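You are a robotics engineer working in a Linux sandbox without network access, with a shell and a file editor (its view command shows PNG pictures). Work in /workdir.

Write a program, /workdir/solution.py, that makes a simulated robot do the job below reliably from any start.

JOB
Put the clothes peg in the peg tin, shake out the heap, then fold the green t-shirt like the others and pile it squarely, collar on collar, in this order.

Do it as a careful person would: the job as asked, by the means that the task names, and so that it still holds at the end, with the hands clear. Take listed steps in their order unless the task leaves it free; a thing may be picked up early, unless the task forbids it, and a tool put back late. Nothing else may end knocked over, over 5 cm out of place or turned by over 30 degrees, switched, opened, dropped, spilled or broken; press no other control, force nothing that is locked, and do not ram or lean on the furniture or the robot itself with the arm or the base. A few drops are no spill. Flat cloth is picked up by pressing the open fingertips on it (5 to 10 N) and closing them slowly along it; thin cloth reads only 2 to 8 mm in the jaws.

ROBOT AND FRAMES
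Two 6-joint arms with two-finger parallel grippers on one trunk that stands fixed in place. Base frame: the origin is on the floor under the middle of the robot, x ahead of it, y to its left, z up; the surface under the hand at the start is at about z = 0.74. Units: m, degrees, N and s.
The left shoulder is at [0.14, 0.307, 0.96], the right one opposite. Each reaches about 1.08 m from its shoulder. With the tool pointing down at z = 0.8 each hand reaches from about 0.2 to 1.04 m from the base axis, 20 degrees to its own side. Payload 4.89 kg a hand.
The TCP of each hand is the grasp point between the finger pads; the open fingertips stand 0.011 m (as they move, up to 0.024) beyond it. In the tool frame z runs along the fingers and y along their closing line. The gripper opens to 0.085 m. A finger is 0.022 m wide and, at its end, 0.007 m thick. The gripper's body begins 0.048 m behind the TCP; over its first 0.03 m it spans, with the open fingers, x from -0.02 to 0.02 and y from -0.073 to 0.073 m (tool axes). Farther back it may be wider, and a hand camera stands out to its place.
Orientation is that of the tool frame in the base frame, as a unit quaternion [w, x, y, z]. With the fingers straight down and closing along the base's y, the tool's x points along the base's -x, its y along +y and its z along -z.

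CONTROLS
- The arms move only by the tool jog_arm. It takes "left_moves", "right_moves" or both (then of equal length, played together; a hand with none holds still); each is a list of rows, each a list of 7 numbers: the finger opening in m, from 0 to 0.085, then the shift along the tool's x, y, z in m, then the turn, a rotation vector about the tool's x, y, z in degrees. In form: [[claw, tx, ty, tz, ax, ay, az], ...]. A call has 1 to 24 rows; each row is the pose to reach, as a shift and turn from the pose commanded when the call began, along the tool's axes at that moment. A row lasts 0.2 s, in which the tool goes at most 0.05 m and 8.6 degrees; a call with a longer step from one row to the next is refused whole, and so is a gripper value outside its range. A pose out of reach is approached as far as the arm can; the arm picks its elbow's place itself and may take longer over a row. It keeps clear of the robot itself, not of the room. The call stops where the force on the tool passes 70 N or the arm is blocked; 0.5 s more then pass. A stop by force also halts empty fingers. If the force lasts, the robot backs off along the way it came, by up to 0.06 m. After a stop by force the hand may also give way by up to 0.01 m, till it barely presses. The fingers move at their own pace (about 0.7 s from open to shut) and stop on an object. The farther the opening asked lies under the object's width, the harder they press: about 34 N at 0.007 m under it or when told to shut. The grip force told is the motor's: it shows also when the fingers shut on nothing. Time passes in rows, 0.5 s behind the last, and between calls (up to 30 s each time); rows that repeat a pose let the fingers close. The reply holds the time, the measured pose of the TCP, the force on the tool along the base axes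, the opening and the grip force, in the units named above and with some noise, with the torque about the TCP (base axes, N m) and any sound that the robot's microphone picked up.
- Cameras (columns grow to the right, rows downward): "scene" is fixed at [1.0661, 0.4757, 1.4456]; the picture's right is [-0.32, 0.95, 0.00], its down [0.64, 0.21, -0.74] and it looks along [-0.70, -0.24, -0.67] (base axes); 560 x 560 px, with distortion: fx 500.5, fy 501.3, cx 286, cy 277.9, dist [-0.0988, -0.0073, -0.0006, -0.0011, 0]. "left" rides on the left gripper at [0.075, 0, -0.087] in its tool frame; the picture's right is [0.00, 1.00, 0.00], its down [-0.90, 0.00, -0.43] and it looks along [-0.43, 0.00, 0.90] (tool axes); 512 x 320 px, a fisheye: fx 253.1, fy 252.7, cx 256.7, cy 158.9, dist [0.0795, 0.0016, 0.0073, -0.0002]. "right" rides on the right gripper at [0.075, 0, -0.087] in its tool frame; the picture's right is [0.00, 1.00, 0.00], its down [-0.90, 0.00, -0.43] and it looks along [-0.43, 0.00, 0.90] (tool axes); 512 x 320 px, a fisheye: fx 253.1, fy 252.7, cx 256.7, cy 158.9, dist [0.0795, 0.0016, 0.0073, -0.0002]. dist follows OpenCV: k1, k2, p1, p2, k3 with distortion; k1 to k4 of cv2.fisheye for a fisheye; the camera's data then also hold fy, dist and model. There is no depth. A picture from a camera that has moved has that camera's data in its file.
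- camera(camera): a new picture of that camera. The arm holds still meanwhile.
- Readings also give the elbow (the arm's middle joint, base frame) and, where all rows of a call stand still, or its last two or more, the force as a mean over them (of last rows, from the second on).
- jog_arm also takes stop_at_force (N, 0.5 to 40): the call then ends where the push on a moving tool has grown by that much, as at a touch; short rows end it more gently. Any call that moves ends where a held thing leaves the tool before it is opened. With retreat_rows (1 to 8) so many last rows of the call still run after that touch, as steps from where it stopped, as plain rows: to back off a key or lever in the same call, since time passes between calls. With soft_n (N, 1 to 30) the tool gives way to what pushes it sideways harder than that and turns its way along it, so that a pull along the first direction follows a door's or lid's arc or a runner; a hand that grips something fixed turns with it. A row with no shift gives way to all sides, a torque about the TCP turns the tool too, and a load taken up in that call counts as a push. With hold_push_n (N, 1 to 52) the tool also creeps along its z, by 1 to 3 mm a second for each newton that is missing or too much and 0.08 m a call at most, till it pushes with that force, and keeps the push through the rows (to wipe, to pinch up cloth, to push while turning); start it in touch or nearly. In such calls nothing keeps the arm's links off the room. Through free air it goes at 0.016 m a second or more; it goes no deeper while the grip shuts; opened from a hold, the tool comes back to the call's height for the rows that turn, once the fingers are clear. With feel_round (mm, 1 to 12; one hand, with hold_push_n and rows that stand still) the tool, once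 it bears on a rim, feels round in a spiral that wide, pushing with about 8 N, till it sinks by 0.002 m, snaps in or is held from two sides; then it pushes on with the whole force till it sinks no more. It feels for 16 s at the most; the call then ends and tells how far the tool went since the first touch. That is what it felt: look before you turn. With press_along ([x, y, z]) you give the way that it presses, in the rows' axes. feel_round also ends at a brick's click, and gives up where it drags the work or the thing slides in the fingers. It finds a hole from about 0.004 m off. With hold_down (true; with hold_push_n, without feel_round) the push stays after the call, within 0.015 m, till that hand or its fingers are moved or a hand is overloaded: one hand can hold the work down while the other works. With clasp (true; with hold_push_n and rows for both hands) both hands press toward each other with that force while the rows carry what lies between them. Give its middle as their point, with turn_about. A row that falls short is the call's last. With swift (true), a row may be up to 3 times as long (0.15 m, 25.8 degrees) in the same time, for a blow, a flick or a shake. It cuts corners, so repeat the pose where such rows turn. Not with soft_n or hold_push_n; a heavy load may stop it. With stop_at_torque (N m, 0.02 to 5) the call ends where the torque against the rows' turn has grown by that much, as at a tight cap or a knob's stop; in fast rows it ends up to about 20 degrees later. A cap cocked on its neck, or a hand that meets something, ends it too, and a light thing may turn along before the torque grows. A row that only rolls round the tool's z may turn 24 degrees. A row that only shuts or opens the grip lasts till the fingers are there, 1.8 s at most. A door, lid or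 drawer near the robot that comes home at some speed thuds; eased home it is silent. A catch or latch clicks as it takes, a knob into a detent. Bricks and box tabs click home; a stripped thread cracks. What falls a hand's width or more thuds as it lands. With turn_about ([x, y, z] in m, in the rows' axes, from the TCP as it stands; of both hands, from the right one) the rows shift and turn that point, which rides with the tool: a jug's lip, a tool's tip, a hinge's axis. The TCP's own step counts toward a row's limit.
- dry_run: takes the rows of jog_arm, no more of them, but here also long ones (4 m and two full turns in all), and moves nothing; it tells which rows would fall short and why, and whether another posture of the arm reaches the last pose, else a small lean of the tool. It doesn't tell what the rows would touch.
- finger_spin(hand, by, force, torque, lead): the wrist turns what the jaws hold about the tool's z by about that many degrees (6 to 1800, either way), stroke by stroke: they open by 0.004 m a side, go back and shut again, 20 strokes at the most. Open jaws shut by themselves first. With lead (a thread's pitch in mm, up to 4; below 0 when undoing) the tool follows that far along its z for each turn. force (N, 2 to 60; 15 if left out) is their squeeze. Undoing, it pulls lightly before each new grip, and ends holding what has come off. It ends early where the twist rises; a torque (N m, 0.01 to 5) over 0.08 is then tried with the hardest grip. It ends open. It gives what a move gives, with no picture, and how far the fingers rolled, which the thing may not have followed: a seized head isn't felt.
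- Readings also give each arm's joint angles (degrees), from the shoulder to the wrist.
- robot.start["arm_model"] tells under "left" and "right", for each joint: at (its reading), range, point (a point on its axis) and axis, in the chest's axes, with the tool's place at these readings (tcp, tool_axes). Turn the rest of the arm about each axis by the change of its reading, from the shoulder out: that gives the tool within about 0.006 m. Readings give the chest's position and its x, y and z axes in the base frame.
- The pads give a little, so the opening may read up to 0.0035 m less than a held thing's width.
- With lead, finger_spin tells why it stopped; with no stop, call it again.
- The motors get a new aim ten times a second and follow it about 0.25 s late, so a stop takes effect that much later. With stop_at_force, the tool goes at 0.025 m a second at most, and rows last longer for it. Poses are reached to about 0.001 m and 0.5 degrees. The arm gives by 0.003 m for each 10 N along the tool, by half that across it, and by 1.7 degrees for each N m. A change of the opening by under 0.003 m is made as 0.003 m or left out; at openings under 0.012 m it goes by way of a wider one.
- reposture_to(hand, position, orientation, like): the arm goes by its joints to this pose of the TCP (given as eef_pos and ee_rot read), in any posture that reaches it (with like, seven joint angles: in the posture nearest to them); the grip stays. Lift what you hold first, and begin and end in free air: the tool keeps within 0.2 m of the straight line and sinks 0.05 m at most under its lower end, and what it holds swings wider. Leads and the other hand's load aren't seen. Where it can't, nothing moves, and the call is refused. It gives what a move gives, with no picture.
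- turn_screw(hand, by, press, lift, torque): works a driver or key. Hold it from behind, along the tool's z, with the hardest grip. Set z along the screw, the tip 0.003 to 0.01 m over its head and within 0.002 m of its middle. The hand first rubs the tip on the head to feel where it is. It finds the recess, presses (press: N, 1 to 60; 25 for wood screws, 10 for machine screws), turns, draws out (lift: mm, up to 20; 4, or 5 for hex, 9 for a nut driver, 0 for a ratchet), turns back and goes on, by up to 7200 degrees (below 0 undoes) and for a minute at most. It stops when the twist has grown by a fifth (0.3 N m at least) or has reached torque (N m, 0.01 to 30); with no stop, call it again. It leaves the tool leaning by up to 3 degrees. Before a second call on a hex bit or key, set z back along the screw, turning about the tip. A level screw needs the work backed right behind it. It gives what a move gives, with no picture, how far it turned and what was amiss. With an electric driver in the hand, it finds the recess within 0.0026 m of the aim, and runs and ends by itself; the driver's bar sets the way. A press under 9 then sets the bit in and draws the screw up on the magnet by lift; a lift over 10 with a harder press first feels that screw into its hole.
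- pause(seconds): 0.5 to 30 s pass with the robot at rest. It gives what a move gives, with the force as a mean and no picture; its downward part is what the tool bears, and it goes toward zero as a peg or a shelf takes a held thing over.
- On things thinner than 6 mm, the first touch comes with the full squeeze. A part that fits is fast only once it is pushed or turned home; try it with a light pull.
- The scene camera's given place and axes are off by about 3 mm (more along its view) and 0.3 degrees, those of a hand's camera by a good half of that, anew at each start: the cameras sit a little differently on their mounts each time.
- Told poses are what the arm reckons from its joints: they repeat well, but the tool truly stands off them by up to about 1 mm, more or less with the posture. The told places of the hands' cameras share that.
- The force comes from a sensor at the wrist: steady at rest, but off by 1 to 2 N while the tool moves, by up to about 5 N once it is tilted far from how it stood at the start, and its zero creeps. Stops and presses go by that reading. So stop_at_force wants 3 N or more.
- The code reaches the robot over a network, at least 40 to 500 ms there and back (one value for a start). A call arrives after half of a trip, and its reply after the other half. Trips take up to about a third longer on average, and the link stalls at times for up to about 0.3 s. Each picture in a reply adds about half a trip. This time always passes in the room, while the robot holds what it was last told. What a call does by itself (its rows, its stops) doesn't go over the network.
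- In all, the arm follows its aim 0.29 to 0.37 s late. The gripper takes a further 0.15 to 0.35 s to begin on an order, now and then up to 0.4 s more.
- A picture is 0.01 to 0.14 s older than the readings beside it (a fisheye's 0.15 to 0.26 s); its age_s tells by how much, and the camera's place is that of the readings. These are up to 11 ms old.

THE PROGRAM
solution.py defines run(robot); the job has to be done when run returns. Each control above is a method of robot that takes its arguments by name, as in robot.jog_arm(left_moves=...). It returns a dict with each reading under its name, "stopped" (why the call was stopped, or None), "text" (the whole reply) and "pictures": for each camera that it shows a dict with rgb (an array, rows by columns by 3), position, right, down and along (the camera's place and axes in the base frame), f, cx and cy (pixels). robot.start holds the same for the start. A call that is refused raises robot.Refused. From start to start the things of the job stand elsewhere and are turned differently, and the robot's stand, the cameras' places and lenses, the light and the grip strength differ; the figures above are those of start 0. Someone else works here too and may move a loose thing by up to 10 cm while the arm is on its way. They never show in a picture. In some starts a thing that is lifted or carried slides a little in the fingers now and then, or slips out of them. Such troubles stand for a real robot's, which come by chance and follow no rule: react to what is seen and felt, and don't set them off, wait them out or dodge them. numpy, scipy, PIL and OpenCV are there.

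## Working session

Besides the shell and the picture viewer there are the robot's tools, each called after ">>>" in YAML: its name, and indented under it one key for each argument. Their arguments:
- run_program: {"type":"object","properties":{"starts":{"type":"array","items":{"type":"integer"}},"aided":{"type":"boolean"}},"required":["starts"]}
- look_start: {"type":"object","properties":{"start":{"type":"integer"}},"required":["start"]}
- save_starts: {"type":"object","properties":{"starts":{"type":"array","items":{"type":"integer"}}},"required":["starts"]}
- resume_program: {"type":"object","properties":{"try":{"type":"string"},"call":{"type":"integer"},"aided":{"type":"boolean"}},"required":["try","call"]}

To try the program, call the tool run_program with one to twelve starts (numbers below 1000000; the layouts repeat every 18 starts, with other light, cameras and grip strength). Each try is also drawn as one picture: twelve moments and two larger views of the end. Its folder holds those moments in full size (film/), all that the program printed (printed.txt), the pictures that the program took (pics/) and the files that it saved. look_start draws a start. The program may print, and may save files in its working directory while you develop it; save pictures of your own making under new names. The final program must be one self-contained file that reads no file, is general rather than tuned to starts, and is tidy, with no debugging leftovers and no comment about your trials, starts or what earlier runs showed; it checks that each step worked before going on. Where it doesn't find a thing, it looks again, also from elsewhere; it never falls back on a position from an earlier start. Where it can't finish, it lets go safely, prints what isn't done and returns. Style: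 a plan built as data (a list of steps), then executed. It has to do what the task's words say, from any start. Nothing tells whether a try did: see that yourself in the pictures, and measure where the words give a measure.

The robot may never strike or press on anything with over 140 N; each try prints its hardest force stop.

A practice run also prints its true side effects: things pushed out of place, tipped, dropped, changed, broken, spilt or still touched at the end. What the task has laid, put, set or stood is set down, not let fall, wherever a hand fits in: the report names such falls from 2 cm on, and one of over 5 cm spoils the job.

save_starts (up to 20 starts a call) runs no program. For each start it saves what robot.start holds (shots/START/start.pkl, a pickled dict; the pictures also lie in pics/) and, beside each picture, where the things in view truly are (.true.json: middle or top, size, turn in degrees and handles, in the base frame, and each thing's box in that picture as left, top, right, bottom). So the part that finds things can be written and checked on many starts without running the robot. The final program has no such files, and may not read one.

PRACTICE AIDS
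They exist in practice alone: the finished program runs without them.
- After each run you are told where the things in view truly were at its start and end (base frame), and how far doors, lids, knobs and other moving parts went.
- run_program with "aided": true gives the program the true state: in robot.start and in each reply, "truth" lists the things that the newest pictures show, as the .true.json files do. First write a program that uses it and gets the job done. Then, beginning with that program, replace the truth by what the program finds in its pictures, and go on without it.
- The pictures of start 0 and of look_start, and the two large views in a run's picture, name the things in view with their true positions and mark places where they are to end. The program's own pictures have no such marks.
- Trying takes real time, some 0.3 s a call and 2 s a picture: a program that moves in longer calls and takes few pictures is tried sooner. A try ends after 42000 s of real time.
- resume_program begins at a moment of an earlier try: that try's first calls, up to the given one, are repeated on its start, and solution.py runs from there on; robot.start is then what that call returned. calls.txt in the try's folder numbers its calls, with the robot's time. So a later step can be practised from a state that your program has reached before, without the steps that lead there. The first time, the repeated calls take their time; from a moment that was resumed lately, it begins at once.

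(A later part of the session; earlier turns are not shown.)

```bash
cd /workdir && sed -n 1,400p src/e_job.py
```

```text
# ---------------------------------------------------------------- the job

STILL = {"rows": 1}
HIGH = SHIRT_LENGTH + 0.04
FLAP = 0.21
BOTH_HALVES = 0.0055
SMOOTH_HEIGHT = 0.058
OVER_RIM = TIN_HEIGHT + 0.007
ROUNDED_EDGES = np.array([0.01, 0.008])
Rest = namedtuple("Rest", "frame height")


def shakes(leg_at):
    """Two sharp shakes; leg_at gives the leg that takes the hands so far ahead and up."""
    return [leg_at(0.07, 0.1) | {"pace": FLING}, STILL, leg_at(0, 0) | {"pace": FLING}, STILL] * 2


def hem_grips(left, right, hem_side):
    """Where each hand takes the hem, given its corners as the robot sees them; x points outward along the hem."""
    grips = {}
    for hand, corner in zip(HANDS, (left, right)):
        frame = Frame(corner, bearing(SIDE[hand] * (left - right)))
        grips[hand] = Frame(frame.base([-0.02, 0.018 * SIDE[hand] * hem_side]), frame.angle)
    return grips


class Job:
    """The steps of the job and what they have found out. The bench frame stands on the table's near edge,
    midway between the pile and the tin, with x running away from the robot."""

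    def __init__(self, robot):
        self.robot = robot
        self.arms = Arms(robot)
        self.bench = self.pile = self.pile_top = self.tin = self.peg = None
        self.tints = {}
        self.over_rim = OVER_RIM
        self.span = self.next_hand = self.hem_side = self.body = self.half = None
        self.rest = self.pile_out_of_reach = self.pile_home = None
        self.leniency = 1.0

    @property
    def table(self):
        return self.arms.table

    def above(self, place, height):
        return np.r_[place[:2], self.table + height]

    # ------------------------------------------------------------ looking

    def view(self, camera):
        picture = self.robot.camera(camera=camera)["pictures"][camera]
        return View(picture, camera not in HANDS or self.arms.gap(camera) > 0.08, self.tints.get(camera))

    def survey(self, middle):
        """Pictures of the table round a place, from both empty hands."""
        x = np.clip(middle[0] - 0.1, 0.4, 0.58)
        self.arms.move({hand: Goal(self.above([x, middle[1] + 0.22 * SIDE[hand]], 0.55), pointing_down(0, -12), OPEN)
                        for hand in HANDS}, STILL)
        return [self.view(hand) for hand in HANDS]

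    def peer_goal(self, hand, place, height, ahead=0.04):
        """The pose from which a hand's camera looks on a place as steeply as the arm's reach allows."""
        for pitch in range(-15, 25, 3):
            shift = ahead - height * np.tan(np.radians(pitch + 15))
            goal = Goal(self.above(place + [shift, 0], height), pointing_down(0, pitch), OPEN)
            if not self.arms.must_lean(hand, goal):
                break
        return goal

    def find_things(self):
        whole_table = dict(middle=[0.65, 0], half_size=np.array([0.55, 1.0]), cell=0.004)
        from_afar = Chart([self.view("scene")], self.table + 0.06, [0.7, 0], np.array([0.38, 0.5]), 0.005)
        heap, self.tints["scene"] = find_heap(from_afar)
        heap = np.array([0.6, 0.0]) if heap is None else heap
        for offset in ([0.6, 0], [0.5, -0.12], [0.68, 0.12]):
            views = self.survey(np.add(offset, [0, heap[1]]))
            for hand, view in zip(HANDS, views):
                tints = find_heap(Chart([view], self.table + 0.06, heap, 0.3, 0.005))[1]
                view.tints = self.tints[hand] = tints or self.tints.get(hand)
            if not all(view.tints for view in views):
                continue
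            self.tints["scene"] = self.tints["scene"] or self.tints["right"]
            low, high = (Chart(views, self.table + height, **whole_table) for height in (0.008, TIN_HEIGHT))
            self.peg = find_peg(low, least_score=0.13) or self.peg
            self.tin, self.pile = find_tin(high) or self.tin, find_pile(high) or self.pile
            SHOW('things', high, peg=self.peg, tin=self.tin, pile=self.pile)  #dbg
            if self.peg and self.tin and self.pile:
                things = np.vstack([self.pile_corners(), self.peg.origin, self.tin.origin])
                self.bench = find_table_edge(low, things)
                return
        raise Setback("the heap, the peg, the tin and the pile aren't all to be seen")

    def pile_corners(self):
        return self.pile.frame.base(SQUARE * [self.pile.length, self.pile.width])

    def look_at_pile(self):
        for _ in range(3):
            expected = self.pile.frame.origin
            self.arms.move({"right": self.peer_goal("right", expected, 0.42)}, STILL)
            chart = Chart([self.view("right")], self.pile_top - 0.005, expected, 0.36)
            pile = find_pile(chart) or find_pile(Chart(self.survey(expected + [0, 0.3]), self.pile_top, expected, 0.5))
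            SHOW('pile', chart, pile=pile)  #dbg
            if pile:
                self.pile = pile
                if length(pile.frame.origin - expected) < 0.03:
                    return
        raise Setback("the pile isn't to be seen")

    def measure_pile(self):
        self.pile_top = self.table + 0.04
        self.look_at_pile()
        self.arms.move({"right": Goal(self.above(self.pile.frame.origin, 0.1), pointing_down(), 0.03)})
        self.pile_top = self.arms.touch_down("right", 0.11)
        self.arms.move(self.arms.shifted(["right"], 0.08 * UP))
        self.look_at_pile()

    # ------------------------------------------------------------ the peg

    def search_for_peg(self, near):
        for offset in ([0, 0], [-0.1, -0.15], [0.1, 0.1]):
            peg = find_peg(Chart(self.survey(near + [0.05, -0.22] + offset), self.table + 0.008, near, 0.45, 0.004))
            if peg:
                return peg
        raise Setback("the peg is no longer to be seen")

    def look_at_peg(self):
        """Comes down over the peg in two stages, and starts anew if it has been moved meanwhile."""
        arms, heights = self.arms, [0.2, 0.075]
        for _ in range(8):
            expected, raised = self.peg.origin, TIN_HEIGHT * self.is_over_tin(self.peg.origin)
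            arms.move({"left": Goal(self.above(expected, raised + heights[0]), self.peg_rotation(), OPEN)}, STILL)
            chart = Chart([self.view("left")], self.table + raised + 0.01, expected, 0.18, 0.0015)
            peg = find_peg(chart)
            SHOW('peg', chart, peg=peg)  #dbg
            if peg and length(peg.origin - expected) < 0.02:
                heights.pop(0)
            else:
                heights = [0.2, 0.075]
                arms.move({"left": Goal(self.above(expected, 0.2))})
            self.peg = peg or self.search_for_peg(expected)
            if not heights:
                return
        raise Setback("the peg doesn't keep still")

    def peg_rotation(self):
        return pointing_down(self.arms.easy_yaw("left", self.peg.origin, self.peg.angle))

    def lower_left_hand(self, place, rotation, opening):
        """Goes to a place just clear of the tin's rim and then down; gives the height of what is touched there."""
        self.arms.move({"left": Goal(self.above(place, self.over_rim), rotation, opening), "rows": 3}, pace=GENTLE)
        return self.arms.touch_down("left", self.over_rim + 0.025)

    def is_over_tin(self, places):
        return np.abs(self.tin.local(places)).max(-1) < TIN_WIDTH / 2

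    def draw_peg_from(self, place, lead):
        away = unit(self.peg.origin - place)
        self.lower_left_hand(self.peg.origin + lead * away, self.peg_rotation(), PEG_GRIP)
        self.arms.move(self.arms.shifted(["left"], np.r_[0.05 * away, 0]), pace=Pace(0.008, 8), hold_push_n=4)
        self.arms.move(self.arms.shifted(["left"], 0.07 * UP), pace=GENTLE)
        self.look_at_peg()

    def draw_peg_clear(self):
        """Draws the peg along with the fingertips, if it lies too near the robot or the tin to be gripped."""
        shoulder = self.arms.reach["left"].shoulder[:2]
        if length(self.peg.origin - shoulder) < 0.23:
            self.draw_peg_from(shoulder, -0.008)
        fingers = along_lines(self.peg.base(SQUARE * [0.035, 0.085]))
        if self.is_over_tin(fingers).any() and not self.is_over_tin(self.peg.origin):
            self.draw_peg_from(self.tin.origin, 0.005)

    def pick_up_peg(self):
        """Takes the peg from the table, or from the tin's rim if it has slipped onto that."""
        arms, place, ground = self.arms, self.peg.origin, self.table
        if self.is_over_tin(place):
            arms.move({"left": Goal(self.above(place, TIN_HEIGHT), self.peg_rotation(), 0.04)}, pace=GENTLE)
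        else:
            ground = self.lower_left_hand(place, self.peg_rotation(), 0.04)
            if arms.must_lean("left", Goal(self.above(place, 0), self.peg_rotation())):
                arms.move(arms.shifted(["left"], 0.001 * UP, 0.021), {"rows": 3}, pace=GENTLE)
                arms.touch_down("left", 0.025)
        arms.move(arms.shifted(["left"], 0.002 * UP), {"left": Goal(opening=PEG_GRIP)}, {"rows": 3}, pace=GENTLE)
        if not self.holds_peg():
            raise Setback("the peg isn't between the fingers")
        lean = length(arms.rotation["left"].apply(UP)[:2])
        arms.table, self.over_rim = ground, OVER_RIM + 0.06 * lean
        arms.move({"left": Goal(self.above(place, self.over_rim))}, pace=GENTLE)

    def tin_from_afar(self):
        """The tin as the fixed camera finds it, or else as it was last seen."""
        return find_tin(Chart([self.view("scene")], self.table + 0.035, self.tin.origin, 0.25)) or self.tin

    def look_at_tin(self):
        """Centres the left hand's camera over the tin; gives the chart of what it sees there."""
        height = 0.2
        for _ in range(4):
            expected, yaw = self.tin.origin, self.tin_yaw()
            self.arms.move({"left": Goal(self.above(expected + 0.06 * heading(yaw), height), pointing_down(yaw, -8),
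                                         OPEN)}, STILL)
            chart = Chart([self.view("left")], self.table + TIN_HEIGHT, expected, 0.22, 0.002)
            tin = find_tin(chart)
            SHOW('tin', chart, tin=tin)  #dbg
            self.tin = tin or self.tin_from_afar()
            if tin and length(tin.origin - expected) < 0.025:
                return chart
            height += 0.0 if tin else 0.08
        raise Setback("the tin isn't to be seen")

    def tin_yaw(self):
        """The yaw at which the held peg lies along a diagonal of the tin."""
        return self.arms.easy_yaw("left", self.tin.origin, self.tin.angle + 45, 90)

    def put_peg_in_tin(self):
        if length(self.tin_from_afar().origin - self.tin.origin) > 0.025:
            raise Setback("the tin has been moved")
        if self.lower_left_hand(self.tin.origin, pointing_down(self.tin_yaw()), PEG_GRIP) > self.table + 0.018:
            raise Setback("the peg didn't get down to the tin's floor")
        self.let_go_of_peg()

    def let_go_of_peg(self):
        self.arms.move({"left": Goal(opening=0.028)}, {"rows": 3}, pace=GENTLE)
        self.arms.move(self.arms.shifted(["left"], 0.09 * UP), {"left": Goal(opening=OPEN)}, pace=GENTLE)

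    def holds_peg(self):
        return abs(self.arms.opening["left"] - PEG_GRIP) < 1e-4 and 0.0095 < self.arms.gap("left") < 0.025

    def peg_is_in_tin(self):
        return lies_in_tin(self.look_at_tin(), self.tin)

    def stow_peg(self):
        if not self.peg_is_in_tin():
            self.look_at_peg()
            self.draw_peg_clear()
            self.pick_up_peg()
            self.put_peg_in_tin()
            if not self.peg_is_in_tin():
                raise Setback("the peg isn't in the tin")
        self.mark_lane()

    # ------------------------------------------------------------ the room on the table

    def mark_lane(self):
        right = self.bench.local(self.pile_corners())[:, 1].max()
        left = self.bench.local(self.tin.base(SQUARE * TIN_WIDTH))[:, 1].min()
        self.bench = Frame(self.bench.base([0, (left + right) / 2]), self.bench.angle)

    def at(self, depth, side, height):
        return self.above(self.bench.base([depth, side]), height)

    def depth_of(self, x):
        """The depth on the bench that lies this far ahead of the robot."""
        return (x - self.bench.origin[0]) / self.bench.axes[0, 0]

    @property
    def hang_depth(self):
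        return max(0.17, self.depth_of(0.5))

    @property
    def trail_depth(self):
        return max(0.04, self.depth_of(0.34))

    def from_pile(self, places):
        """How far places are from the pile; negative on it."""
        return (np.abs(self.pile.frame.local(places)) - [self.pile.length / 2, self.pile.width / 2]).max(-1)

    def room(self, places):
        """How far places are from the pile, from the tin and from the sides of the lane behind them."""
        from_tin = np.abs(self.tin.local(places)).max(-1) - TIN_WIDTH / 2
        return np.min([self.from_pile(places), from_tin, 0.32 - np.abs(self.bench.local(places)[..., 1])], axis=0)

    # ------------------------------------------------------------ handling cloth

    def see_shirt(self, depth=0.38, height=0.005):
        middle = self.bench.base([depth, 0])
        return Outline(Chart(self.survey(middle), self.table + height, middle, np.array([0.52, 0.65])))

    def pinch(self, grips, coming_turns):
        """Pinches up the cloth at a frame for each hand, closing across the frame's x.
        The wrists are set so that they can make their coming turns."""
        arms, over, down = self.arms, {}, {"pace": STEADY}
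        for hand, grip in grips.items():
            yaw = arms.easy_yaw(hand, grip.origin, grip.angle, coming_turn=coming_turns[hand])
            ground = self.pile_top if self.from_pile(grip.origin) < 0.02 else self.table
            over[hand] = Goal(np.r_[grip.origin, ground + 0.13], pointing_down(yaw), 0.05)
            down[hand] = Goal(np.r_[grip.origin, ground + 0.008])
        if "would meet" in arms.foresee(over, {hand: Goal(down[hand].position - 0.008 * UP) for hand in grips}):
            raise Setback("the robot would be in its own way")
        arms.move(over, down)
        if any(length(arms.position[hand] - down[hand].position) > 0.03 for hand in grips):
            raise Setback("a hand can't get to the cloth")
        with suppress(Setback):
            arms.move({"rows": 6}, arms.shifted(grips, 0.004 * UP, SHUT) | {"rows": 4}, pace=GENTLE, hold_push_n=7)
        if not all(arms.holds(hand) for hand in grips):
            arms.move(arms.shifted(grips, 0.001 * UP, SHUT), {"rows": 3}, pace=GENTLE)
        if not all(arms.holds(hand) for hand in grips):
            raise Setback("a pinch caught no cloth")

    def take_corners(self, tips):
        """Pinches up a corner for each hand and turns it to point away from the other hand."""
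        arms, grips = self.arms, {}
        for hand, tip in tips.items():
            onto_table = max(0, 0.022 - self.bench.local(tip.origin)[0]) * self.bench.axes[0]
            places = along_lines([tip.origin, tip.base([-0.07, 0])]) + onto_table
            free = self.room(places) > 0.035
            if not free.any():
                raise Setback("the shirt's tip lies where it can't be pinched")
            place = places[free][0]
            upright = arms.upright_margin(hand, place) > -0.02
            grips[hand] = Frame(place, tip.angle if upright else np.degrees(arms.reach[hand].azimuth(place)))
        turns = {hand: wrap(self.bench.angle + 90 * SIDE[hand] - tip.angle) for hand, tip in tips.items()}
        self.pinch(grips, turns)
        arms.move({hand: Goal(self.above(tip.base([-0.04, 0]), 0.14),
                              Rotation.from_euler("z", turns[hand], degrees=True) * arms.wished[hand])
                   for hand, tip in tips.items()})

    def check_hold(self, hands=HANDS):
        if not all(self.arms.holds(hand) for hand in hands):
            raise Setback("the shirt has slipped out of the fingers")

    def let_go(self, legs):
        self.check_hold()
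        self.arms.move(*legs, pace=GENTLE)

    # ------------------------------------------------------------ shaking out

    def grab_heap(self, hand):
        arms = self.arms
        outline = self.see_shirt(0.3, 0.04)
        room = np.maximum(self.room(outline.points) - 0.06, -self.from_pile(outline.points) - 0.03)
        fit = np.min([outline.depth(outline.points), room,
                      arms.upright_margin(hand, outline.points), self.bench.local(outline.points)[:, 0] - 0.04], axis=0)
        grip = Frame(outline.points[fit.argmax()], self.bench.angle + 90)
        SHOW('heap', outline.chart, mask=outline.mask, dots=[grip.origin])  #dbg
        if outline.area < 0.2 * SHIRT_AREA:
            rotation = pointing_down(arms.easy_yaw(hand, grip.origin, grip.angle))
            arms.move({hand: Goal(self.above(grip.origin, 0.2), rotation), OTHER[hand]: self.watch_goal(OTHER[hand])},
                      {hand: Goal(self.above(grip.origin, 0.06)), "pace": STEADY},
                      {hand: Goal(opening=SHUT)}, {"rows": 2})
            if arms.holds(hand):
                return
        arms.move({OTHER[hand]: self.watch_goal(OTHER[hand])})
        self.pinch({hand: grip}, {hand: 0})

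    def watch_goal(self, hand):
        """The pose from which a hand sees the shirt hang from the other one."""
        return Goal(self.at(self.hang_depth - 0.03, 0.44 * SIDE[hand], 0.27),
                    pointing_down(self.bench.angle - 10 * SIDE[hand], 0, -60 * SIDE[hand]), OPEN)

    def hang(self, hand):
        """Lets the shirt hang free from one hand; gives how far down it reaches."""
        arms, other, side = self.arms, OTHER[hand], SIDE[hand]
        legs = [{hand: Goal(self.at(self.hang_depth, 0.12 * side, 0.4))}]
        if arms.holds(other):
            arms.move(legs.pop() | {other: Goal(self.at(self.hang_depth, -0.18 * side, 0.3))})
            self.check_hold([hand])
            legs = [{other: Goal(opening=OPEN)}, {"rows": 2}]
        arms.move(*legs, {hand: Goal(self.at(self.hang_depth, 0, 0.88)), other: self.watch_goal(other)}, {"rows": 3})
        self.check_hold([hand])
        plane = upright_grid(Frame(arms.position[hand][:2], self.bench.angle), arms.position[hand][2] - 0.95, 0.95)
        cloth = self.view(other).shirt_on(plane)
        DBG('hang', None if cloth is None else arms.position[hand][2] - cloth[:, 2].min())  #dbg
        return SHIRT_LENGTH / 2 if cloth is None else arms.position[hand][2] - cloth[:, 2].min()

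    def see_trailed(self, hand, near, height, *legs):
        """Runs the legs; then a free hand looks at the part of the shirt that lies near a place."""
        self.arms.move(*legs, {hand: self.peer_goal(hand, near + [0, 0.05 * SIDE[hand]], height, 0)}, STILL)
        self.check_hold([OTHER[hand]])
        return Outline(Chart([self.view(hand)], self.table + 0.006, near, 0.4))

    def lowest_tip(self, hand):
        """Lets the shirt hang from one hand, trails its lowest tip onto the table and finds it there."""
        depth, side = self.hang_depth, SIDE[hand]
        self.span = self.hang(hand)
        outline = self.see_trailed(
            OTHER[hand], self.bench.base([depth, -0.07 * side]), 0.27,
            {hand: Goal(self.at(depth, -0.1 * side, self.span + 0.01)), "rows": 4},
            {hand: Goal(self.at(depth, 0.23 * side, max(0.14, self.span - 0.25))), "pace": STEADY})
        tip = outline.tip(self.bench.angle - 90 * side, 20)
        SHOW('tip', outline.chart, mask=outline.mask, dots=[tip.origin])  #dbg
        return tip

    def take_far_corners(self):
        """Passes the shirt from hand to hand by its lowest tip, till they hold two corners that lie far apart."""
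        self.grab_heap("right")
        for count, hand in enumerate(("right", "left") * 2):
            self.take_corners({OTHER[hand]: self.lowest_tip(hand)})
            if count and self.span > 0.85 * SHIRT_LENGTH:
                self.next_hand = hand
                return
        raise Setback("the shirt doesn't come to hang at its full length")

    def trail(self, hand, width, drop):
        """Shakes the shirt between the hands and trails its lower part onto the table;
        one hand then lets go and looks at it."""
        arms, side = self.arms, SIDE[hand]

        def both(depth, height, apart=width, **timing):
            return {each: Goal(self.at(depth, SIDE[each] * apart / 2, height)) for each in HANDS} | timing
```

```bash
cd /workdir && sed -n 400,800p src/e_job.py; cat src/z_plan.py
```

```text
            return {each: Goal(self.at(depth, SIDE[each] * apart / 2, height)) for each in HANDS} | timing

        near, far = self.trail_depth, np.clip(self.depth_of(0.88), 0.38, 0.5)
        low = np.clip(drop + 0.05 - (far - near), 0.14, 0.2)
        arms.move(both(self.hang_depth, HIGH), *shakes(lambda ahead, up: both(self.hang_depth + ahead, HIGH + up)),
                  both(far + 0.04, max(0.54, drop + 0.08), rows=5))
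        self.check_hold()
        arms.move(both(far - max(0, 0.48 - drop) / 2, drop), both(near, low, min(width, 0.56)), both(near, 0.1, 0.38),
                  pace=STEADY)
        return self.see_trailed(hand, self.bench.base([far - 0.06, 0]), 0.42, {hand: Goal(opening=OPEN)}, {"rows": 3},
                                {hand: Goal(self.at(near, 0.19 * side, 0.25)),
                                 OTHER[hand]: Goal(self.at(near, -0.24 * side, 0.11))})

    def tauten(self, hold, most, *where):
        """Draws the hands apart, at a place as Hold.at takes it, till the shirt is taut between them."""
        self.check_hold()
        if hold.width < most:
            self.arms.move(hold.at(*where, slack=hold.width - most), pace=Pace(0.01, 8), stop_at_force=3.5)
            hold.width = Hold(self.arms).width
            self.check_hold()
        DBG('width', hold.width)  #dbg

    def stretch(self, most):
        """Lifts the shirt and draws it taut; gives how far apart the hands then are."""
        hold = Hold(self.arms, self.bench.angle)
        hold.width = np.clip(hold.width, 0.28, 0.73 * SHIRT_WIDTH)
        self.arms.move(hold.at(self.bench, self.hang_depth + 0.05, 0.3), hold.at(self.bench, self.hang_depth, HIGH))
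        self.tauten(hold, most, self.bench, self.hang_depth, HIGH)
        return hold.width

    def within_reach(self, tips):
        """Whether the hands can get to these tips and stay clear of each other there."""
        places = self.arms.position | {hand: self.above(tip.origin, 0) for hand, tip in tips.items()}
        return (self.arms.elbow_room(**places) > 0.11 and length(places["left"] - places["right"]) > 0.2
                and all(self.arms.shortfall(hand, places[hand])[0] < 0.015 for hand in tips))

    def take_hem(self):
        """The hands take the lowest corner in turn, till they hold both sleeves and the hem hangs lowest at its
        full width; then they take its two corners."""
        hand, width, drop = self.next_hand, self.span - 0.15, 0.38
        for count in range(8):
            outline = self.trail(hand, width, drop)
            extent = self.bench.local(outline.points)[:, 0].max() - self.trail_depth
            DBG('extent', extent)  #dbg
            if extent < 0.15:
                break
            corners = outline.corners(self.bench.angle, np.clip(extent - 0.16, 0.05, 0.2))
            share = length(np.subtract(*corners)) / SHIRT_WIDTH
            is_level = abs(self.bench.axes[0] @ np.subtract(*corners)) < 0.12
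            is_hem = outline.is_square_end(*corners) and is_level and 0.8 < share < 1.05 and extent > 0.27
            is_whole = is_hem and share > 0.93 - 0.003 * count
            tips = hem_grips(*corners, 1)
            if not is_whole:
                tips = {hand: outline.tip(self.bench.angle + 45 * SIDE[hand] * is_hem, 45)}
            SHOW('trail', outline.chart, mask=outline.mask, dots=[tip.origin for tip in tips.values()])  #dbg
            DBG('trail', hand, drop, *[self.bench.local(tip.origin) for tip in tips.values()])  #dbg
            if not self.within_reach(tips):
                tips, is_hem, is_whole = {hand: self.lowest_tip(OTHER[hand])}, False, False
            if is_whole:
                self.arms.move({OTHER[hand]: Goal(opening=OPEN)}, {"rows": 3},
                               self.arms.shifted([OTHER[hand]], 0.13 * UP, OPEN))
            self.take_corners(tips)
            width = self.stretch(SHIRT_DIAGONAL - 2 * INSET) - 0.03
            if is_whole and width < SHIRT_WIDTH:
                return self.lay_by_hem(-1)
            hand = hand if is_hem else OTHER[hand]
            drop = np.interp(width, [0.43, 0.66], [0.6, 0.48]) if extent > 0.25 else 0.38
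        raise Setback("the hands don't find the hem")

    def lay_by_hem(self, hem_side):
        """Shakes the shirt by its hem and lays it out with the hem far from the robot (1) or near it (-1)."""
        hold, lane = Hold(self.arms, self.bench.angle), Frame(self.bench.base([0, -0.01]), self.bench.angle)
        hold.width -= 0.006
        if hem_side < 0:
            turn = hold.farthest(lane, 0.64, HIGH)
            start, end = turn - 0.42, np.clip(turn - 0.58, 0.02, 0.06)
            legs = [hold.at(lane, turn, HIGH - fall, 0.01, pace=FLING) for fall in (0, 0.02, 0.16)]
        else:
            end = hold.farthest(lane, 0.76, 0.01) - 0.04
            start, turn = self.hang_depth, max(end - SHIRT_LENGTH - 0.05, -0.05, self.depth_of(0.29))
            legs = [hold.at(lane, turn, HIGH, pace=STEADY), STILL, hold.at(lane, turn, min(0.56, 0.85 * (end - turn)))]
        self.arms.move(hold.at(lane, start, HIGH, 0.02),
                       *shakes(lambda ahead, up: hold.at(lane, start + ahead, HIGH + up, 0.02)), {"rows": 2})
        self.check_hold()
        self.arms.move(*legs, hold.at(lane, end - 0.13 * hem_side, 0.07))
        self.arms.move(hold.at(lane, end - 0.05 * hem_side, 0.012), hold.at(lane, end, 0.01), pace=GENTLE)
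        self.let_go(hold.release(lane, end, 0.01, 0.025 * hem_side))
        self.hem_side = hem_side

    def spread(self):
        """Takes the shirt up by its hem and lays it out anew, till it lies open and square with its front up.
        Laying it the other way round turns it over."""
        openest = 0.0
        for attempt in range(5):
            outline = self.see_shirt()
            self.body = body = find_body(outline, self.bench.angle + 90 + 90 * self.hem_side)
            SHOW('flat', outline.chart, mask=outline.mask, lines=[body.frame.base(np.array([[.32, .5], [0, .5], [0, 0], [body.collar or .3, 0], [0, 0], [0, -.5], [.32, -.5]]) * [1, body.width])] if body else [])  #dbg
            if not body:
                break
            overhang = max(0, -self.bench.local(body.frame.base([0.94 * SHIRT_LENGTH, 0]))[0])
            openest = max(openest, outline.area / SHIRT_AREA + 0.7 * overhang / SHIRT_LENGTH)
            is_shaken_out = openest > 0.81 - 0.025 * attempt
            DBG('flat', outline.area / SHIRT_AREA, _L['shirt'] and _L['shirt']['lies_open'], openest, body.collar, body.is_square)  #dbg
            if is_shaken_out and body.is_square and body.collar:
                return
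            if attempt and body.width < 0.86 * SHIRT_WIDTH:
                break
            corners = outline.corners(body.frame.angle + 180)[::self.hem_side]
            self.take_corners(hem_grips(*corners, self.hem_side))
            if self.stretch(SHIRT_WIDTH + 0.03) > SHIRT_WIDTH + 0.02:
                break
            turn_over = not body.collar and (attempt or is_shaken_out and body.is_square)
            self.lay_by_hem(-self.hem_side if turn_over else self.hem_side)
        raise Setback("the shirt doesn't come to lie open")

    # ------------------------------------------------------------ folding

    def crease_ends(self, half_length):
        """Where the hands pinch both layers of the halved shirt, from the middle of its fold, x toward the collar."""
        stations = 0.025, min(half_length - 0.075, SHIRT_LENGTH - half_length - 0.052)
        return {hand: np.array([x, -self.pile.width / 2]) for hand, x in zip(HANDS, stations)}

    def place_for_half(self, way):
        """Where to lay the halved shirt, turned toward the pile, so that both folds have room to spare, and how far
        it can be drawn there. The frame stands on the fold with the left hand at +y; the collar lies along x * way."""
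        arms, best = self.arms, (-np.inf, None, None)
        origins = self.bench.base(np.mgrid[0.05:0.66:0.02, -0.1:0.26:0.02].reshape(2, -1).T)
        for turn, draw in product(range(0, 91, 5), (0.44, 0.5, 0.56)):
            axes = Frame([0, 0], self.bench.angle - way * turn).axes
            margins = []
            for x, height in ((draw * way, 0.38), (0, 0.015)):
                hands = {hand: origins + [x, 0.22 * SIDE[hand]] @ axes for hand in HANDS}
                margins.append(arms.elbow_room(**hands) - 0.19)
                for hand, places in hands.items():
                    points = np.c_[places, np.full(len(places), self.table + height)]
                    margins += [0.06 - 10 * arms.shortfall(hand, points), places[:, 0] - 0.25]
            for places in hands.values():
                margins += [self.room(places) - 0.05, self.bench.local(places)[:, 0] + 0.02]
            hands = {hand: origins + way * end @ axes for hand, end in self.crease_ends(self.pile.length).items()}
            margins.append(arms.elbow_room(**hands) - 0.18)
            for hand, places in hands.items():
                margins += [self.room(places) - 0.05, arms.upright_margin(hand, places) + 0.02,
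                            self.bench.local(places)[:, 0] - 0.05]
            for corner in (SQUARE + [0.5, 0]) * [way * self.pile.length, self.pile.width]:
                places = origins + corner @ axes
                margins += [self.room(places) + 0.02, 0.4 - np.abs(self.bench.local(places)[:, 0] - 0.38)]
            score = np.minimum(margins, 0.025).min(0) + 0.2 * np.minimum(margins, 0.1).mean(0) + 0.25 * draw
            if score.max() > best[0]:
                best = (score.max(), Frame(origins[score.argmax()], self.bench.angle - way * turn), draw)
                worst = np.array(margins)[:, score.argmax()]  #dbg
        DBG('half place', way, best[2], self.bench.local(best[1].origin), best[1].angle - self.bench.angle, np.argsort(worst)[:4], np.sort(worst)[:4])  #dbg
        return best[1:]

    def fold_in_half(self):
        """Lifts the shirt by the middles of its sides and lays it down with the hem's half underneath."""
        body, way = self.body, -self.hem_side
        place, draw = self.place_for_half(way)
        fold = body.collar - self.pile.length - 0.008
        sides = {hand: way * SIDE[hand] * (body.width / 2 - 0.022) for hand in HANDS}
        grips = {hand: Frame(body.frame.base([fold, y]), body.frame.angle + 90) for hand, y in sides.items()}
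        here = Frame(body.frame.base([fold, 0]), body.frame.angle + 90 - 90 * way)
        self.pinch(grips, dict.fromkeys(HANDS, wrap(place.angle - here.angle)))
        hold = Hold(self.arms)
        self.arms.move(hold.at(here, 0, 0.44), pace=STEADY)
        self.tauten(hold, SHIRT_WIDTH - 0.04, here, 0, 0.44)
        hold.width -= 0.004
        start = hold.farthest(place, draw * way, 0.38)
        self.arms.move(hold.at(place, start, 0.42), STILL, pace=STEADY)
        self.check_hold()
        self.arms.move(hold.at(place, start, 0.35), hold.at(place, 0, 0.015), pace=STEADY)
        self.let_go(hold.release(place, 0, 0.015, -0.04 * way))
        self.half = Frame(place.origin, place.angle + 90 - 90 * way)

    def see_half(self):
        """The halved shirt: its frame, on the middle of the fold with x toward the collar, and its length."""
        outline = self.see_shirt(self.bench.local(self.half.base([0.15, 0]))[0])
        stations = np.linspace(-0.16, 0.16, 17)
        fold = outline.cuts(self.half, 1, stations)[:, 0]
        strokes = outline.chest_print()
        if np.isnan(fold).any() or strokes is None:
            raise Setback("the halved shirt isn't where it was laid")
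        slope, offset = np.polyfit(stations, fold, 1)
        frame = Frame(self.half.base([offset, 0]), self.half.angle - np.degrees(np.arctan(slope)))
        sides = np.median(outline.cuts(frame, 0, np.linspace(0.03, 0.07, 5)), axis=0)
        middle = (sides.mean() + frame.local(bounding_box(strokes)[0].origin)[1]) / 2
        frame = Frame(frame.base([0, middle]), frame.angle)
        half_length = outline.cuts(frame, 1, np.linspace(-0.12, 0.12, 31))[:, 1].max()
        SHOW('half', outline.chart, mask=outline.mask, pile=Pile(Frame(frame.base([half_length / 2, 0]), frame.angle), half_length, self.pile.width))  #dbg
        DBG('half', half_length, sides, middle, slope, offset, np.ptp(fold - slope * stations))  #dbg
        if abs(half_length - self.pile.length - 0.003) > 0.015 * self.leniency or np.ptp(sides) < 0.87 * SHIRT_WIDTH:
            self.leniency += 0.1
            raise Setback("the first fold isn't right")
        return frame, half_length

    def fold_sides(self):
        """Lifts the halved shirt along one crease and lays it down with both its sides turned under.
        If the right hand's pinch reads too thin to hold the lower half too, it is made again nearer the fold."""
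        self.arms.move({"left": Goal(self.at(self.hang_depth, 0.25, 0.4))})
        self.look_at_pile()
        self.half, half_length = self.see_half()
        ends = self.crease_ends(half_length)
        self.pinch_crease(self.half, ends)
        for _ in range(2):
            if self.arms.gap("right") < BOTH_HALVES:
                DBG('pinch again', self.arms.gap("right"))  #dbg
                self.arms.move({"right": Goal(opening=0.05), "rows": 4}, {"rows": 2}, pace=GENTLE, hold_push_n=4)
                ends["right"] = ends["right"] - [0.012, 0]
                self.pinch_crease(self.half, {"right": ends["right"]})
        self.lay_by_crease(self.half, ends, half_length / 2 - 0.004, 0.004, 0.008)

    def pinch_crease(self, frame, ends):
        self.pinch({hand: Frame(frame.base(end), frame.angle) for hand, end in ends.items()},
                   dict.fromkeys(HANDS, wrap(self.pile.frame.angle - frame.angle)))

    def laying_legs(self, hold, rest, station, slant, wider):
        """The legs that bring the hanging shirt over its place of rest, lay its lower side down going out,
        lay the remainder on that coming back, and let go."""
        width, top = self.pile.width + wider, rest.height
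        edge = Frame(rest.frame.base([station, -self.pile.width / 2]), rest.frame.angle + 90)
        slanted = Frame(edge.base([0, -slant]), edge.angle)
        over = [hold.at(slanted, width - FLAP - 0.01, top + width + FLAP + 0.03)]
        out = [hold.at(slanted, width - 0.01 - left, top + width + left) for left in (FLAP - 0.01, -0.03)]
        back = [hold.at(edge, width / 2, top + width / 2 + 0.02), hold.at(edge, 0.021, top + 0.02)]
        return over, out, back, hold.release(edge, 0.021, top + 0.02, -0.035)

    def nearest_rest(self, hold, rest, *aims):
        """The nearest place of rest, going leftward from the given one, at which both arms can lay the shirt."""
        for shift, hold.pitch in product(np.arange(0, 0.3, 0.04), (0, -12, -24)):
            shifted = Rest(Frame(rest.frame.base([-shift, 0]), rest.frame.angle), rest.height)
            if "fall short" not in self.arms.foresee(*chain(*self.laying_legs(hold, shifted, *aims))):
                DBG('lay', shift, hold.pitch, *aims)  #dbg
                return shifted, shift
        raise Setback("both hands can't reach the pile")

    def lay_by_crease(self, frame, ends, middle, slant, wider):
        """Lifts the shirt by the pinched ends of its near crease, given in a frame with the x of its middle, and
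        lays it on the pile; or on the table for the time being, if the pile is out of reach."""
        arms, (left, right) = self.arms, (frame.base(ends[hand]) for hand in HANDS)
        hold, here = Hold(arms), Frame((left + right) / 2, bearing(left - right) - 90)
        hold.width += 0.004
        arms.move(hold.at(here, 0.03, 0.15), hold.at(here, 0.1, self.pile.width + FLAP + 0.08), pace=STEADY)
        self.check_hold()
        aims = frame.local(here.origin)[0] - middle, slant, wider
        self.rest, self.pile_out_of_reach = self.nearest_rest(
            hold, Rest(self.pile.frame, self.pile_top - self.table), *aims)
        if self.pile_out_of_reach:
            behind = self.bench.base([self.bench.local(self.pile_corners())[:, 0].max() + 0.2, 0.02])
            self.rest, _ = self.nearest_rest(hold, Rest(Frame(behind, self.pile.frame.angle), 0), *aims)
        over, out, back, release = self.laying_legs(hold, self.rest, *aims)
        arms.move(*over, {"rows": 3}, pace=STEADY)
        self.check_hold()
        arms.move(*out, pace=GENTLE)
        arms.move(*back, pace=GENTLE)
        self.let_go(release)
        arms.move(arms.shifted(HANDS, [0.12, 0, 0.12]), {"left": Goal(self.at(self.hang_depth, 0.35, 0.35))})

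    def see_folded(self):
        place = self.rest.frame.origin
        self.arms.move({"right": self.peer_goal("right", place, 0.42)}, STILL)
        outline = Outline(Chart([self.view("right")], self.table + self.rest.height + 0.01, place, 0.45, 0.002))
        SHOW('final', outline.chart, mask=outline.mask, pile=self.pile._replace(frame=self.rest.frame))  #dbg
        DBG('final', _L['shirt'] and _L['shirt']['top_z'] - self.pile_top, outline.chart.area(outline.chart.of(View.pile) > 0.5))  #dbg
        return outline

    def misfit(self, outline):
        """How far the piled shirt is from neat: under 1 it is near enough to the pile in size and on all edges,
        and square, with crisp corners at the fold and nothing sticking out."""
        frame, size = self.pile.frame, np.array([self.pile.length, self.pile.width]) + ROUNDED_EDGES
        local = frame.local(outline.points)
        edges = np.array([local.min(0) + size / 2, local.max(0) - size / 2])
        box, box_size = bounding_box(outline.points)
        cuts = [outline.cuts(box, axis, np.linspace(-0.45, 0.45, 31) * box_size[axis]) * [-1, 1] for axis in (0, 1)]
        sticks_out = np.nanmax(cuts, axis=1) - np.nanpercentile(cuts, 75, axis=1)
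        corners = box.base(SQUARE * box_size)
        bluntness = -outline.depth(corners[frame.local(corners)[:, 0] < 0])
        DBG('fit', outline.area / box_size.prod(), *[(q.ravel() * 1000).round().astype(int) for q in (edges, box_size - size, sticks_out, bluntness[np.argsort(-frame.local(corners[frame.local(corners)[:, 0] < 0])[:, 1])])], wrap(box.angle - frame.angle, 180))  #dbg
        return max(np.abs(edges).max() / 0.018, np.abs(box_size - size).max() / 0.016, sticks_out.max() / 0.015,
                   (1 - outline.area / box_size.prod()) / 0.085, bluntness.max() / 0.025)

    def has_lump(self):
        """Whether the piled shirt stands too high to be smooth, as the left hand's camera sees it from the side."""
        across = Frame(self.pile.frame.base([-0.08, 0]), self.pile.frame.angle + 90)
        sideways = pointing_down(across.angle - 10, 0, -60) * Rotation.from_euler("z", 20, degrees=True)
        low = Goal(self.above(across.base([0.1, 0.33]), 0.06), sideways, OPEN)
        high = low._replace(position=low.position + 0.2 * UP)
        if "fall short" in self.arms.foresee({"left": high}, {"left": low}):
            return False
        self.arms.move({"left": high}, {"left": low, "pace": STEADY}, STILL)
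        cloth = self.view("left").shirt_on(upright_grid(across, self.pile_top, 0.12))
        self.arms.move({"left": high})
        DBG('lump', None if cloth is None else cloth[:, 2].max() - self.pile_top)  #dbg
        return cloth is not None and SMOOTH_HEIGHT * self.leniency < cloth[:, 2].max() - self.pile_top < 0.11

    def square_up(self):
        """Takes the folded shirt up by its near edge and lays it on the pile anew, till it lies squarely there."""
        slant, wider = 0.004, 0.008
        for tries_left in reversed(range(3 + bool(self.pile_out_of_reach))):
            if self.pile_out_of_reach:
                self.pile_home = self.pile_home or self.pile.frame
                self.push_pile(self.pile.frame.base([-self.pile_out_of_reach - 0.04, 0]))
                self.look_at_pile()
            outline, frame = self.see_folded(), self.rest.frame
            if not self.pile_out_of_reach:
                misfit = self.misfit(outline)
                if misfit < self.leniency and not self.has_lump():
                    return
                self.leniency += 0.03
                tries_left *= misfit < 1.6
            stations = np.linspace(-0.13, 0.1, 12)
            near, far = outline.cuts(frame, 0, stations).T
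            fold = outline.cuts(frame, 1, np.median(near) + np.linspace(0.025, 0.22, 12))[:, 0]
            DBG('edges', near, far, fold)  #dbg
            if not tries_left or np.isnan(fold).any():
                break
            edge, collar = np.poly1d(np.polyfit(stations, near, 1)), frame.local(outline.points)[:, 0].max()
            ends = {hand: [x, edge(x) + 0.015] for hand, x in zip(HANDS, (fold[0] + 0.03, collar - 0.085))}
            slant += np.clip((fold[0] - fold[6:].min()) / 2, -0.01, 0.01)
            wider += np.clip((self.pile.width / 2 + 0.006 - np.median(far)) / 2, -0.01, 0.01)
            self.pinch_crease(frame, ends)
            self.lay_by_crease(frame, ends, (fold[0] + collar) / 2, slant, wider)
        raise Setback("the shirt doesn't lie neatly on the pile")

    def push_pile(self, goal):
        """Slides the pile along its length to a place, with the tips of the open fingers against one end."""
        arms, frame = self.arms, self.pile.frame
        way = np.sign(frame.local(goal)[0])
        behind = -way * frame.axes[0]
        reach = self.pile.length / 2 + 0.02
        arms.move({"right": Goal(self.above(frame.origin + (reach + 0.03) * behind, 0.17),
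                                 pointing_down(frame.angle, 12 * (way > 0)), OPEN)},
                  {"right": Goal(self.above(frame.origin + (reach + 0.03) * behind, 0.008 - drawn_back(OPEN))),
                   "pace": GENTLE})
        arms.move({"right": Goal(np.r_[goal + reach * behind, arms.position["right"][2]])},
                  pace=GENTLE, stop_at_force=28)
        self.pile = self.pile._replace(frame=Frame(arms.position["right"][:2] - reach * behind, frame.angle))
        arms.move(arms.shifted(["right"], np.r_[0.03 * behind, 0]), arms.shifted(["right"], np.r_[0.03 * behind, 0.17]))
        DBG('pushed')  #dbg

    def return_pile(self):
        """Slides the pile back, if it had to be drawn within reach."""
        if not self.pile_home:
            return
        for _ in range(3):
            self.push_pile(self.pile_home.origin)
            self.rest = self.rest._replace(frame=self.pile.frame)
            box = bounding_box(self.see_folded().points)[0]
            turn = wrap(box.angle - self.pile_home.angle, 180)
            self.pile = self.pile._replace(frame=Frame(box.origin, self.pile_home.angle + turn))
            if abs(self.pile_home.local(box.origin)[0]) < 0.025:
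                self.pile_home = None
                return
        raise Setback("the pile isn't back in its place")

    def check_peg(self):
        """Looks into the tin once more, and puts the peg back if it is no longer there."""
        self.stow_peg()

    def recover(self):
        """Sets down whatever the hands hold, the peg where it lay and the shirt in the lane, lifts them clear
        and slides the pile back to its place."""
        arms = self.arms
        if self.holds_peg():
            arms.move({"left": Goal(self.above(arms.position["left"], self.over_rim))}, pace=GENTLE)
            self.lower_left_hand(self.peg.origin, self.peg_rotation(), PEG_GRIP)
            self.let_go_of_peg()
        holding = [hand for hand in HANDS if arms.holds(hand)]
        heights = {hand: arms.position[hand][2] - self.table for hand in HANDS}
        rise = max(0, 0.15 - min(heights.values()))
        lifted = {hand: Goal(arms.position[hand] + rise * (heights[hand] < 0.4) * UP) for hand in HANDS}
        parting = np.array([0, 0.04, 0]) * (len(holding) < 2 and arms.elbow_room(**arms.position) < 0.3)
        arms.move(lifted, {hand: Goal(np.maximum(goal.position + SIDE[hand] * parting, [0.38, -np.inf, 0]))
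                           for hand, goal in lifted.items()}, pace=STEADY)
        if holding:
            sides = {hand: SIDE[hand] * (0.14 * (len(holding) - 1) if hand in holding else 0.35) for hand in HANDS}
            arms.move({hand: Goal(self.at(self.hang_depth + 0.2, sides[hand], 0.6), pointing_down()) for hand in HANDS},
                      {hand: Goal(self.at(0.15, sides[hand], 0.07)) for hand in holding})
        arms.move({hand: Goal(opening=OPEN) for hand in HANDS}, {"rows": 3})
        if holding:
            arms.move(arms.shifted(holding, 0.15 * UP))
        if self.pile_home:
            self.arms.move({"left": Goal(self.at(self.hang_depth, 0.35, 0.35))})
            self.push_pile(self.pile_home.origin)
            self.pile_home = None


# ---------------------------------------------------------------- the plan

Step = namedtuple("Step", "name action back_to")
PLAN = [
    Step("find the things", Job.find_things, Job.find_things),
    Step("measure the pile", Job.measure_pile, Job.find_things),
    Step("put the peg in the tin", Job.stow_peg, Job.stow_peg),
    Step("take the shirt by two far corners", Job.take_far_corners, Job.take_far_corners),
    Step("take it by its hem", Job.take_hem, Job.take_far_corners),
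    Step("shake it out and spread it", Job.spread, Job.take_far_corners),
    Step("fold it in half", Job.fold_in_half, Job.take_far_corners),
    Step("fold its sides under", Job.fold_sides, Job.take_far_corners),
    Step("get it squarely on the pile", Job.square_up, Job.take_far_corners),
    Step("leave the pile in its place", Job.return_pile, Job.return_pile),
    Step("see that the peg is still in the tin", Job.check_peg, Job.check_peg),
]
MOST_SETBACKS = 10


def run(robot):
    """Works through the plan. After a setback the hands are cleared and the plan is taken up at back_to."""
    job, troubles = Job(robot), (Setback, robot.Refused, ValueError)
    index = setbacks = 0
    index = RESUME(job)  #dbg
    while index < len(PLAN):
        step = PLAN[index]
        STEP(step.name, job)  #dbg
        try:
            step.action(job)
            index += 1
        except troubles as trouble:
            print(f"Setback in '{step.name}': {trouble}")
            DBG('SETBACK', trouble)  #dbg
            for _ in range(3):
                with suppress(*troubles):
                    job.recover()
                    break
            setbacks += 1
            if setbacks > MOST_SETBACKS:
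                print("Not done: " + "; ".join(other.name for other in PLAN[index:]))
                return
            index = [other.action for other in PLAN].index(step.back_to)
    print("Done: the peg is in its tin and the green t-shirt lies folded on the pile.")
```

```bash
cd /workdir && cat /tmp/it.py; cat dev/ed.py; cat dev/build.py; ls runs | tail -30
```

```text
import sys; sys.path.insert(0,'/workdir/dev')
from u import *
R=[]
for d in sorted(glob.glob('/workdir/runs/0[23]*_start*')):
    if not os.path.exists(d+'/log.txt'): continue
    L=open(d+'/log.txt').read().split('\n')
    P=[f for f in sorted(glob.glob(d+'/pics/*.png')) if '/000_' not in f]
    P=P[len(P)-sum(' pic ' in l for l in L):];F=[];first=L[0].startswith('== STEP find')
    if not first: continue
    try: table=float(open(d+'/states.txt').readlines()[-1].split('\t')[3])
    except Exception: continue
    for l in L:
        if ' pic ' in l:
            if len(F)>=len(P): break
            F.append(P[len(F)])
        m=re.search(r'show s\d+_tin Frame\(\[([-\d.]+), ([-\d.]+)\],([-\d.]+)',l)
        if not m or 'left' not in F[-1]: continue
        tin=Frame([float(m[1]),float(m[2])],float(m[3]))
        ch=Chart([View(loadpic(F[-1]))],(0.74 if first else table)+0.04,tin.origin,0.07,0.002)
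        inside=np.abs(tin.local(ch.grid)).max(-1)<0.043;r=ch.of(lambda v:v.redness)
        R.append((first,d[-12:],[max([ch.area(p)*1e4 for p in patches(inside&(r>np.median(r[inside])+t))],default=0) for t in(0.15,0.2,0.25,0.3)]));first=False
for k in range(4):
    print(k,'empty',np.sort([r[2][k] for r in R if r[0]])[-6:],'later',np.sort([r[2][k] for r in R if not r[0] and r[2][3]>1.5])[:8],len(R))
class Ed:
    def __init__(s,p): s.p='/workdir/'+p;s.s=open(s.p).read()
    def rep(s,a,b,n=1):
        assert s.s.count(a)==n,(a,s.s.count(a));s.s=s.s.replace(a,b);s.save()
    def block(s,a,b,new):
        i=s.s.index(a);j=s.s.index(b,i) if b else len(s.s);s.s=s.s[:i]+new+s.s[j:];s.save()
    def save(s): open(s.p,'w').write(s.s)
A,B,C,E,Z=(Ed('src/'+f) for f in ('a_head.py','b_arms.py','c_see.py','e_job.py','z_plan.py'))
import glob,sys,re
def source(dbg=True):
    s=''.join(open(f).read() for f in sorted(glob.glob('/workdir/src/*.py')))
    if not dbg: s=''.join(l for l in s.splitlines(True) if not l.rstrip().endswith('#dbg'))
    return s
if __name__=='__main__':
    if sys.argv[1:]==['final']: s=source(False)
    else: s=source()+open('/workdir/dev/hook.py').read()+''.join(open(f).read() for f in sys.argv[1:])
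    open('/workdir/solution.py','w').write(s);compile(s,'solution.py','exec');print(len(s.splitlines()),'lines')
029_start73
029_start9
030_start139
030_start7
030_start73
030_start9
031_start210
031_start211
031_start212
031_start213
031_start214
031_start215
031_start216
031_start217
031_start218
031_start219
031_start220
031_start221
032_start300
032_start301
032_start302
032_start303
032_start304
032_start305
032_start306
032_start307
032_start308
032_start309
032_start310
032_start311
```

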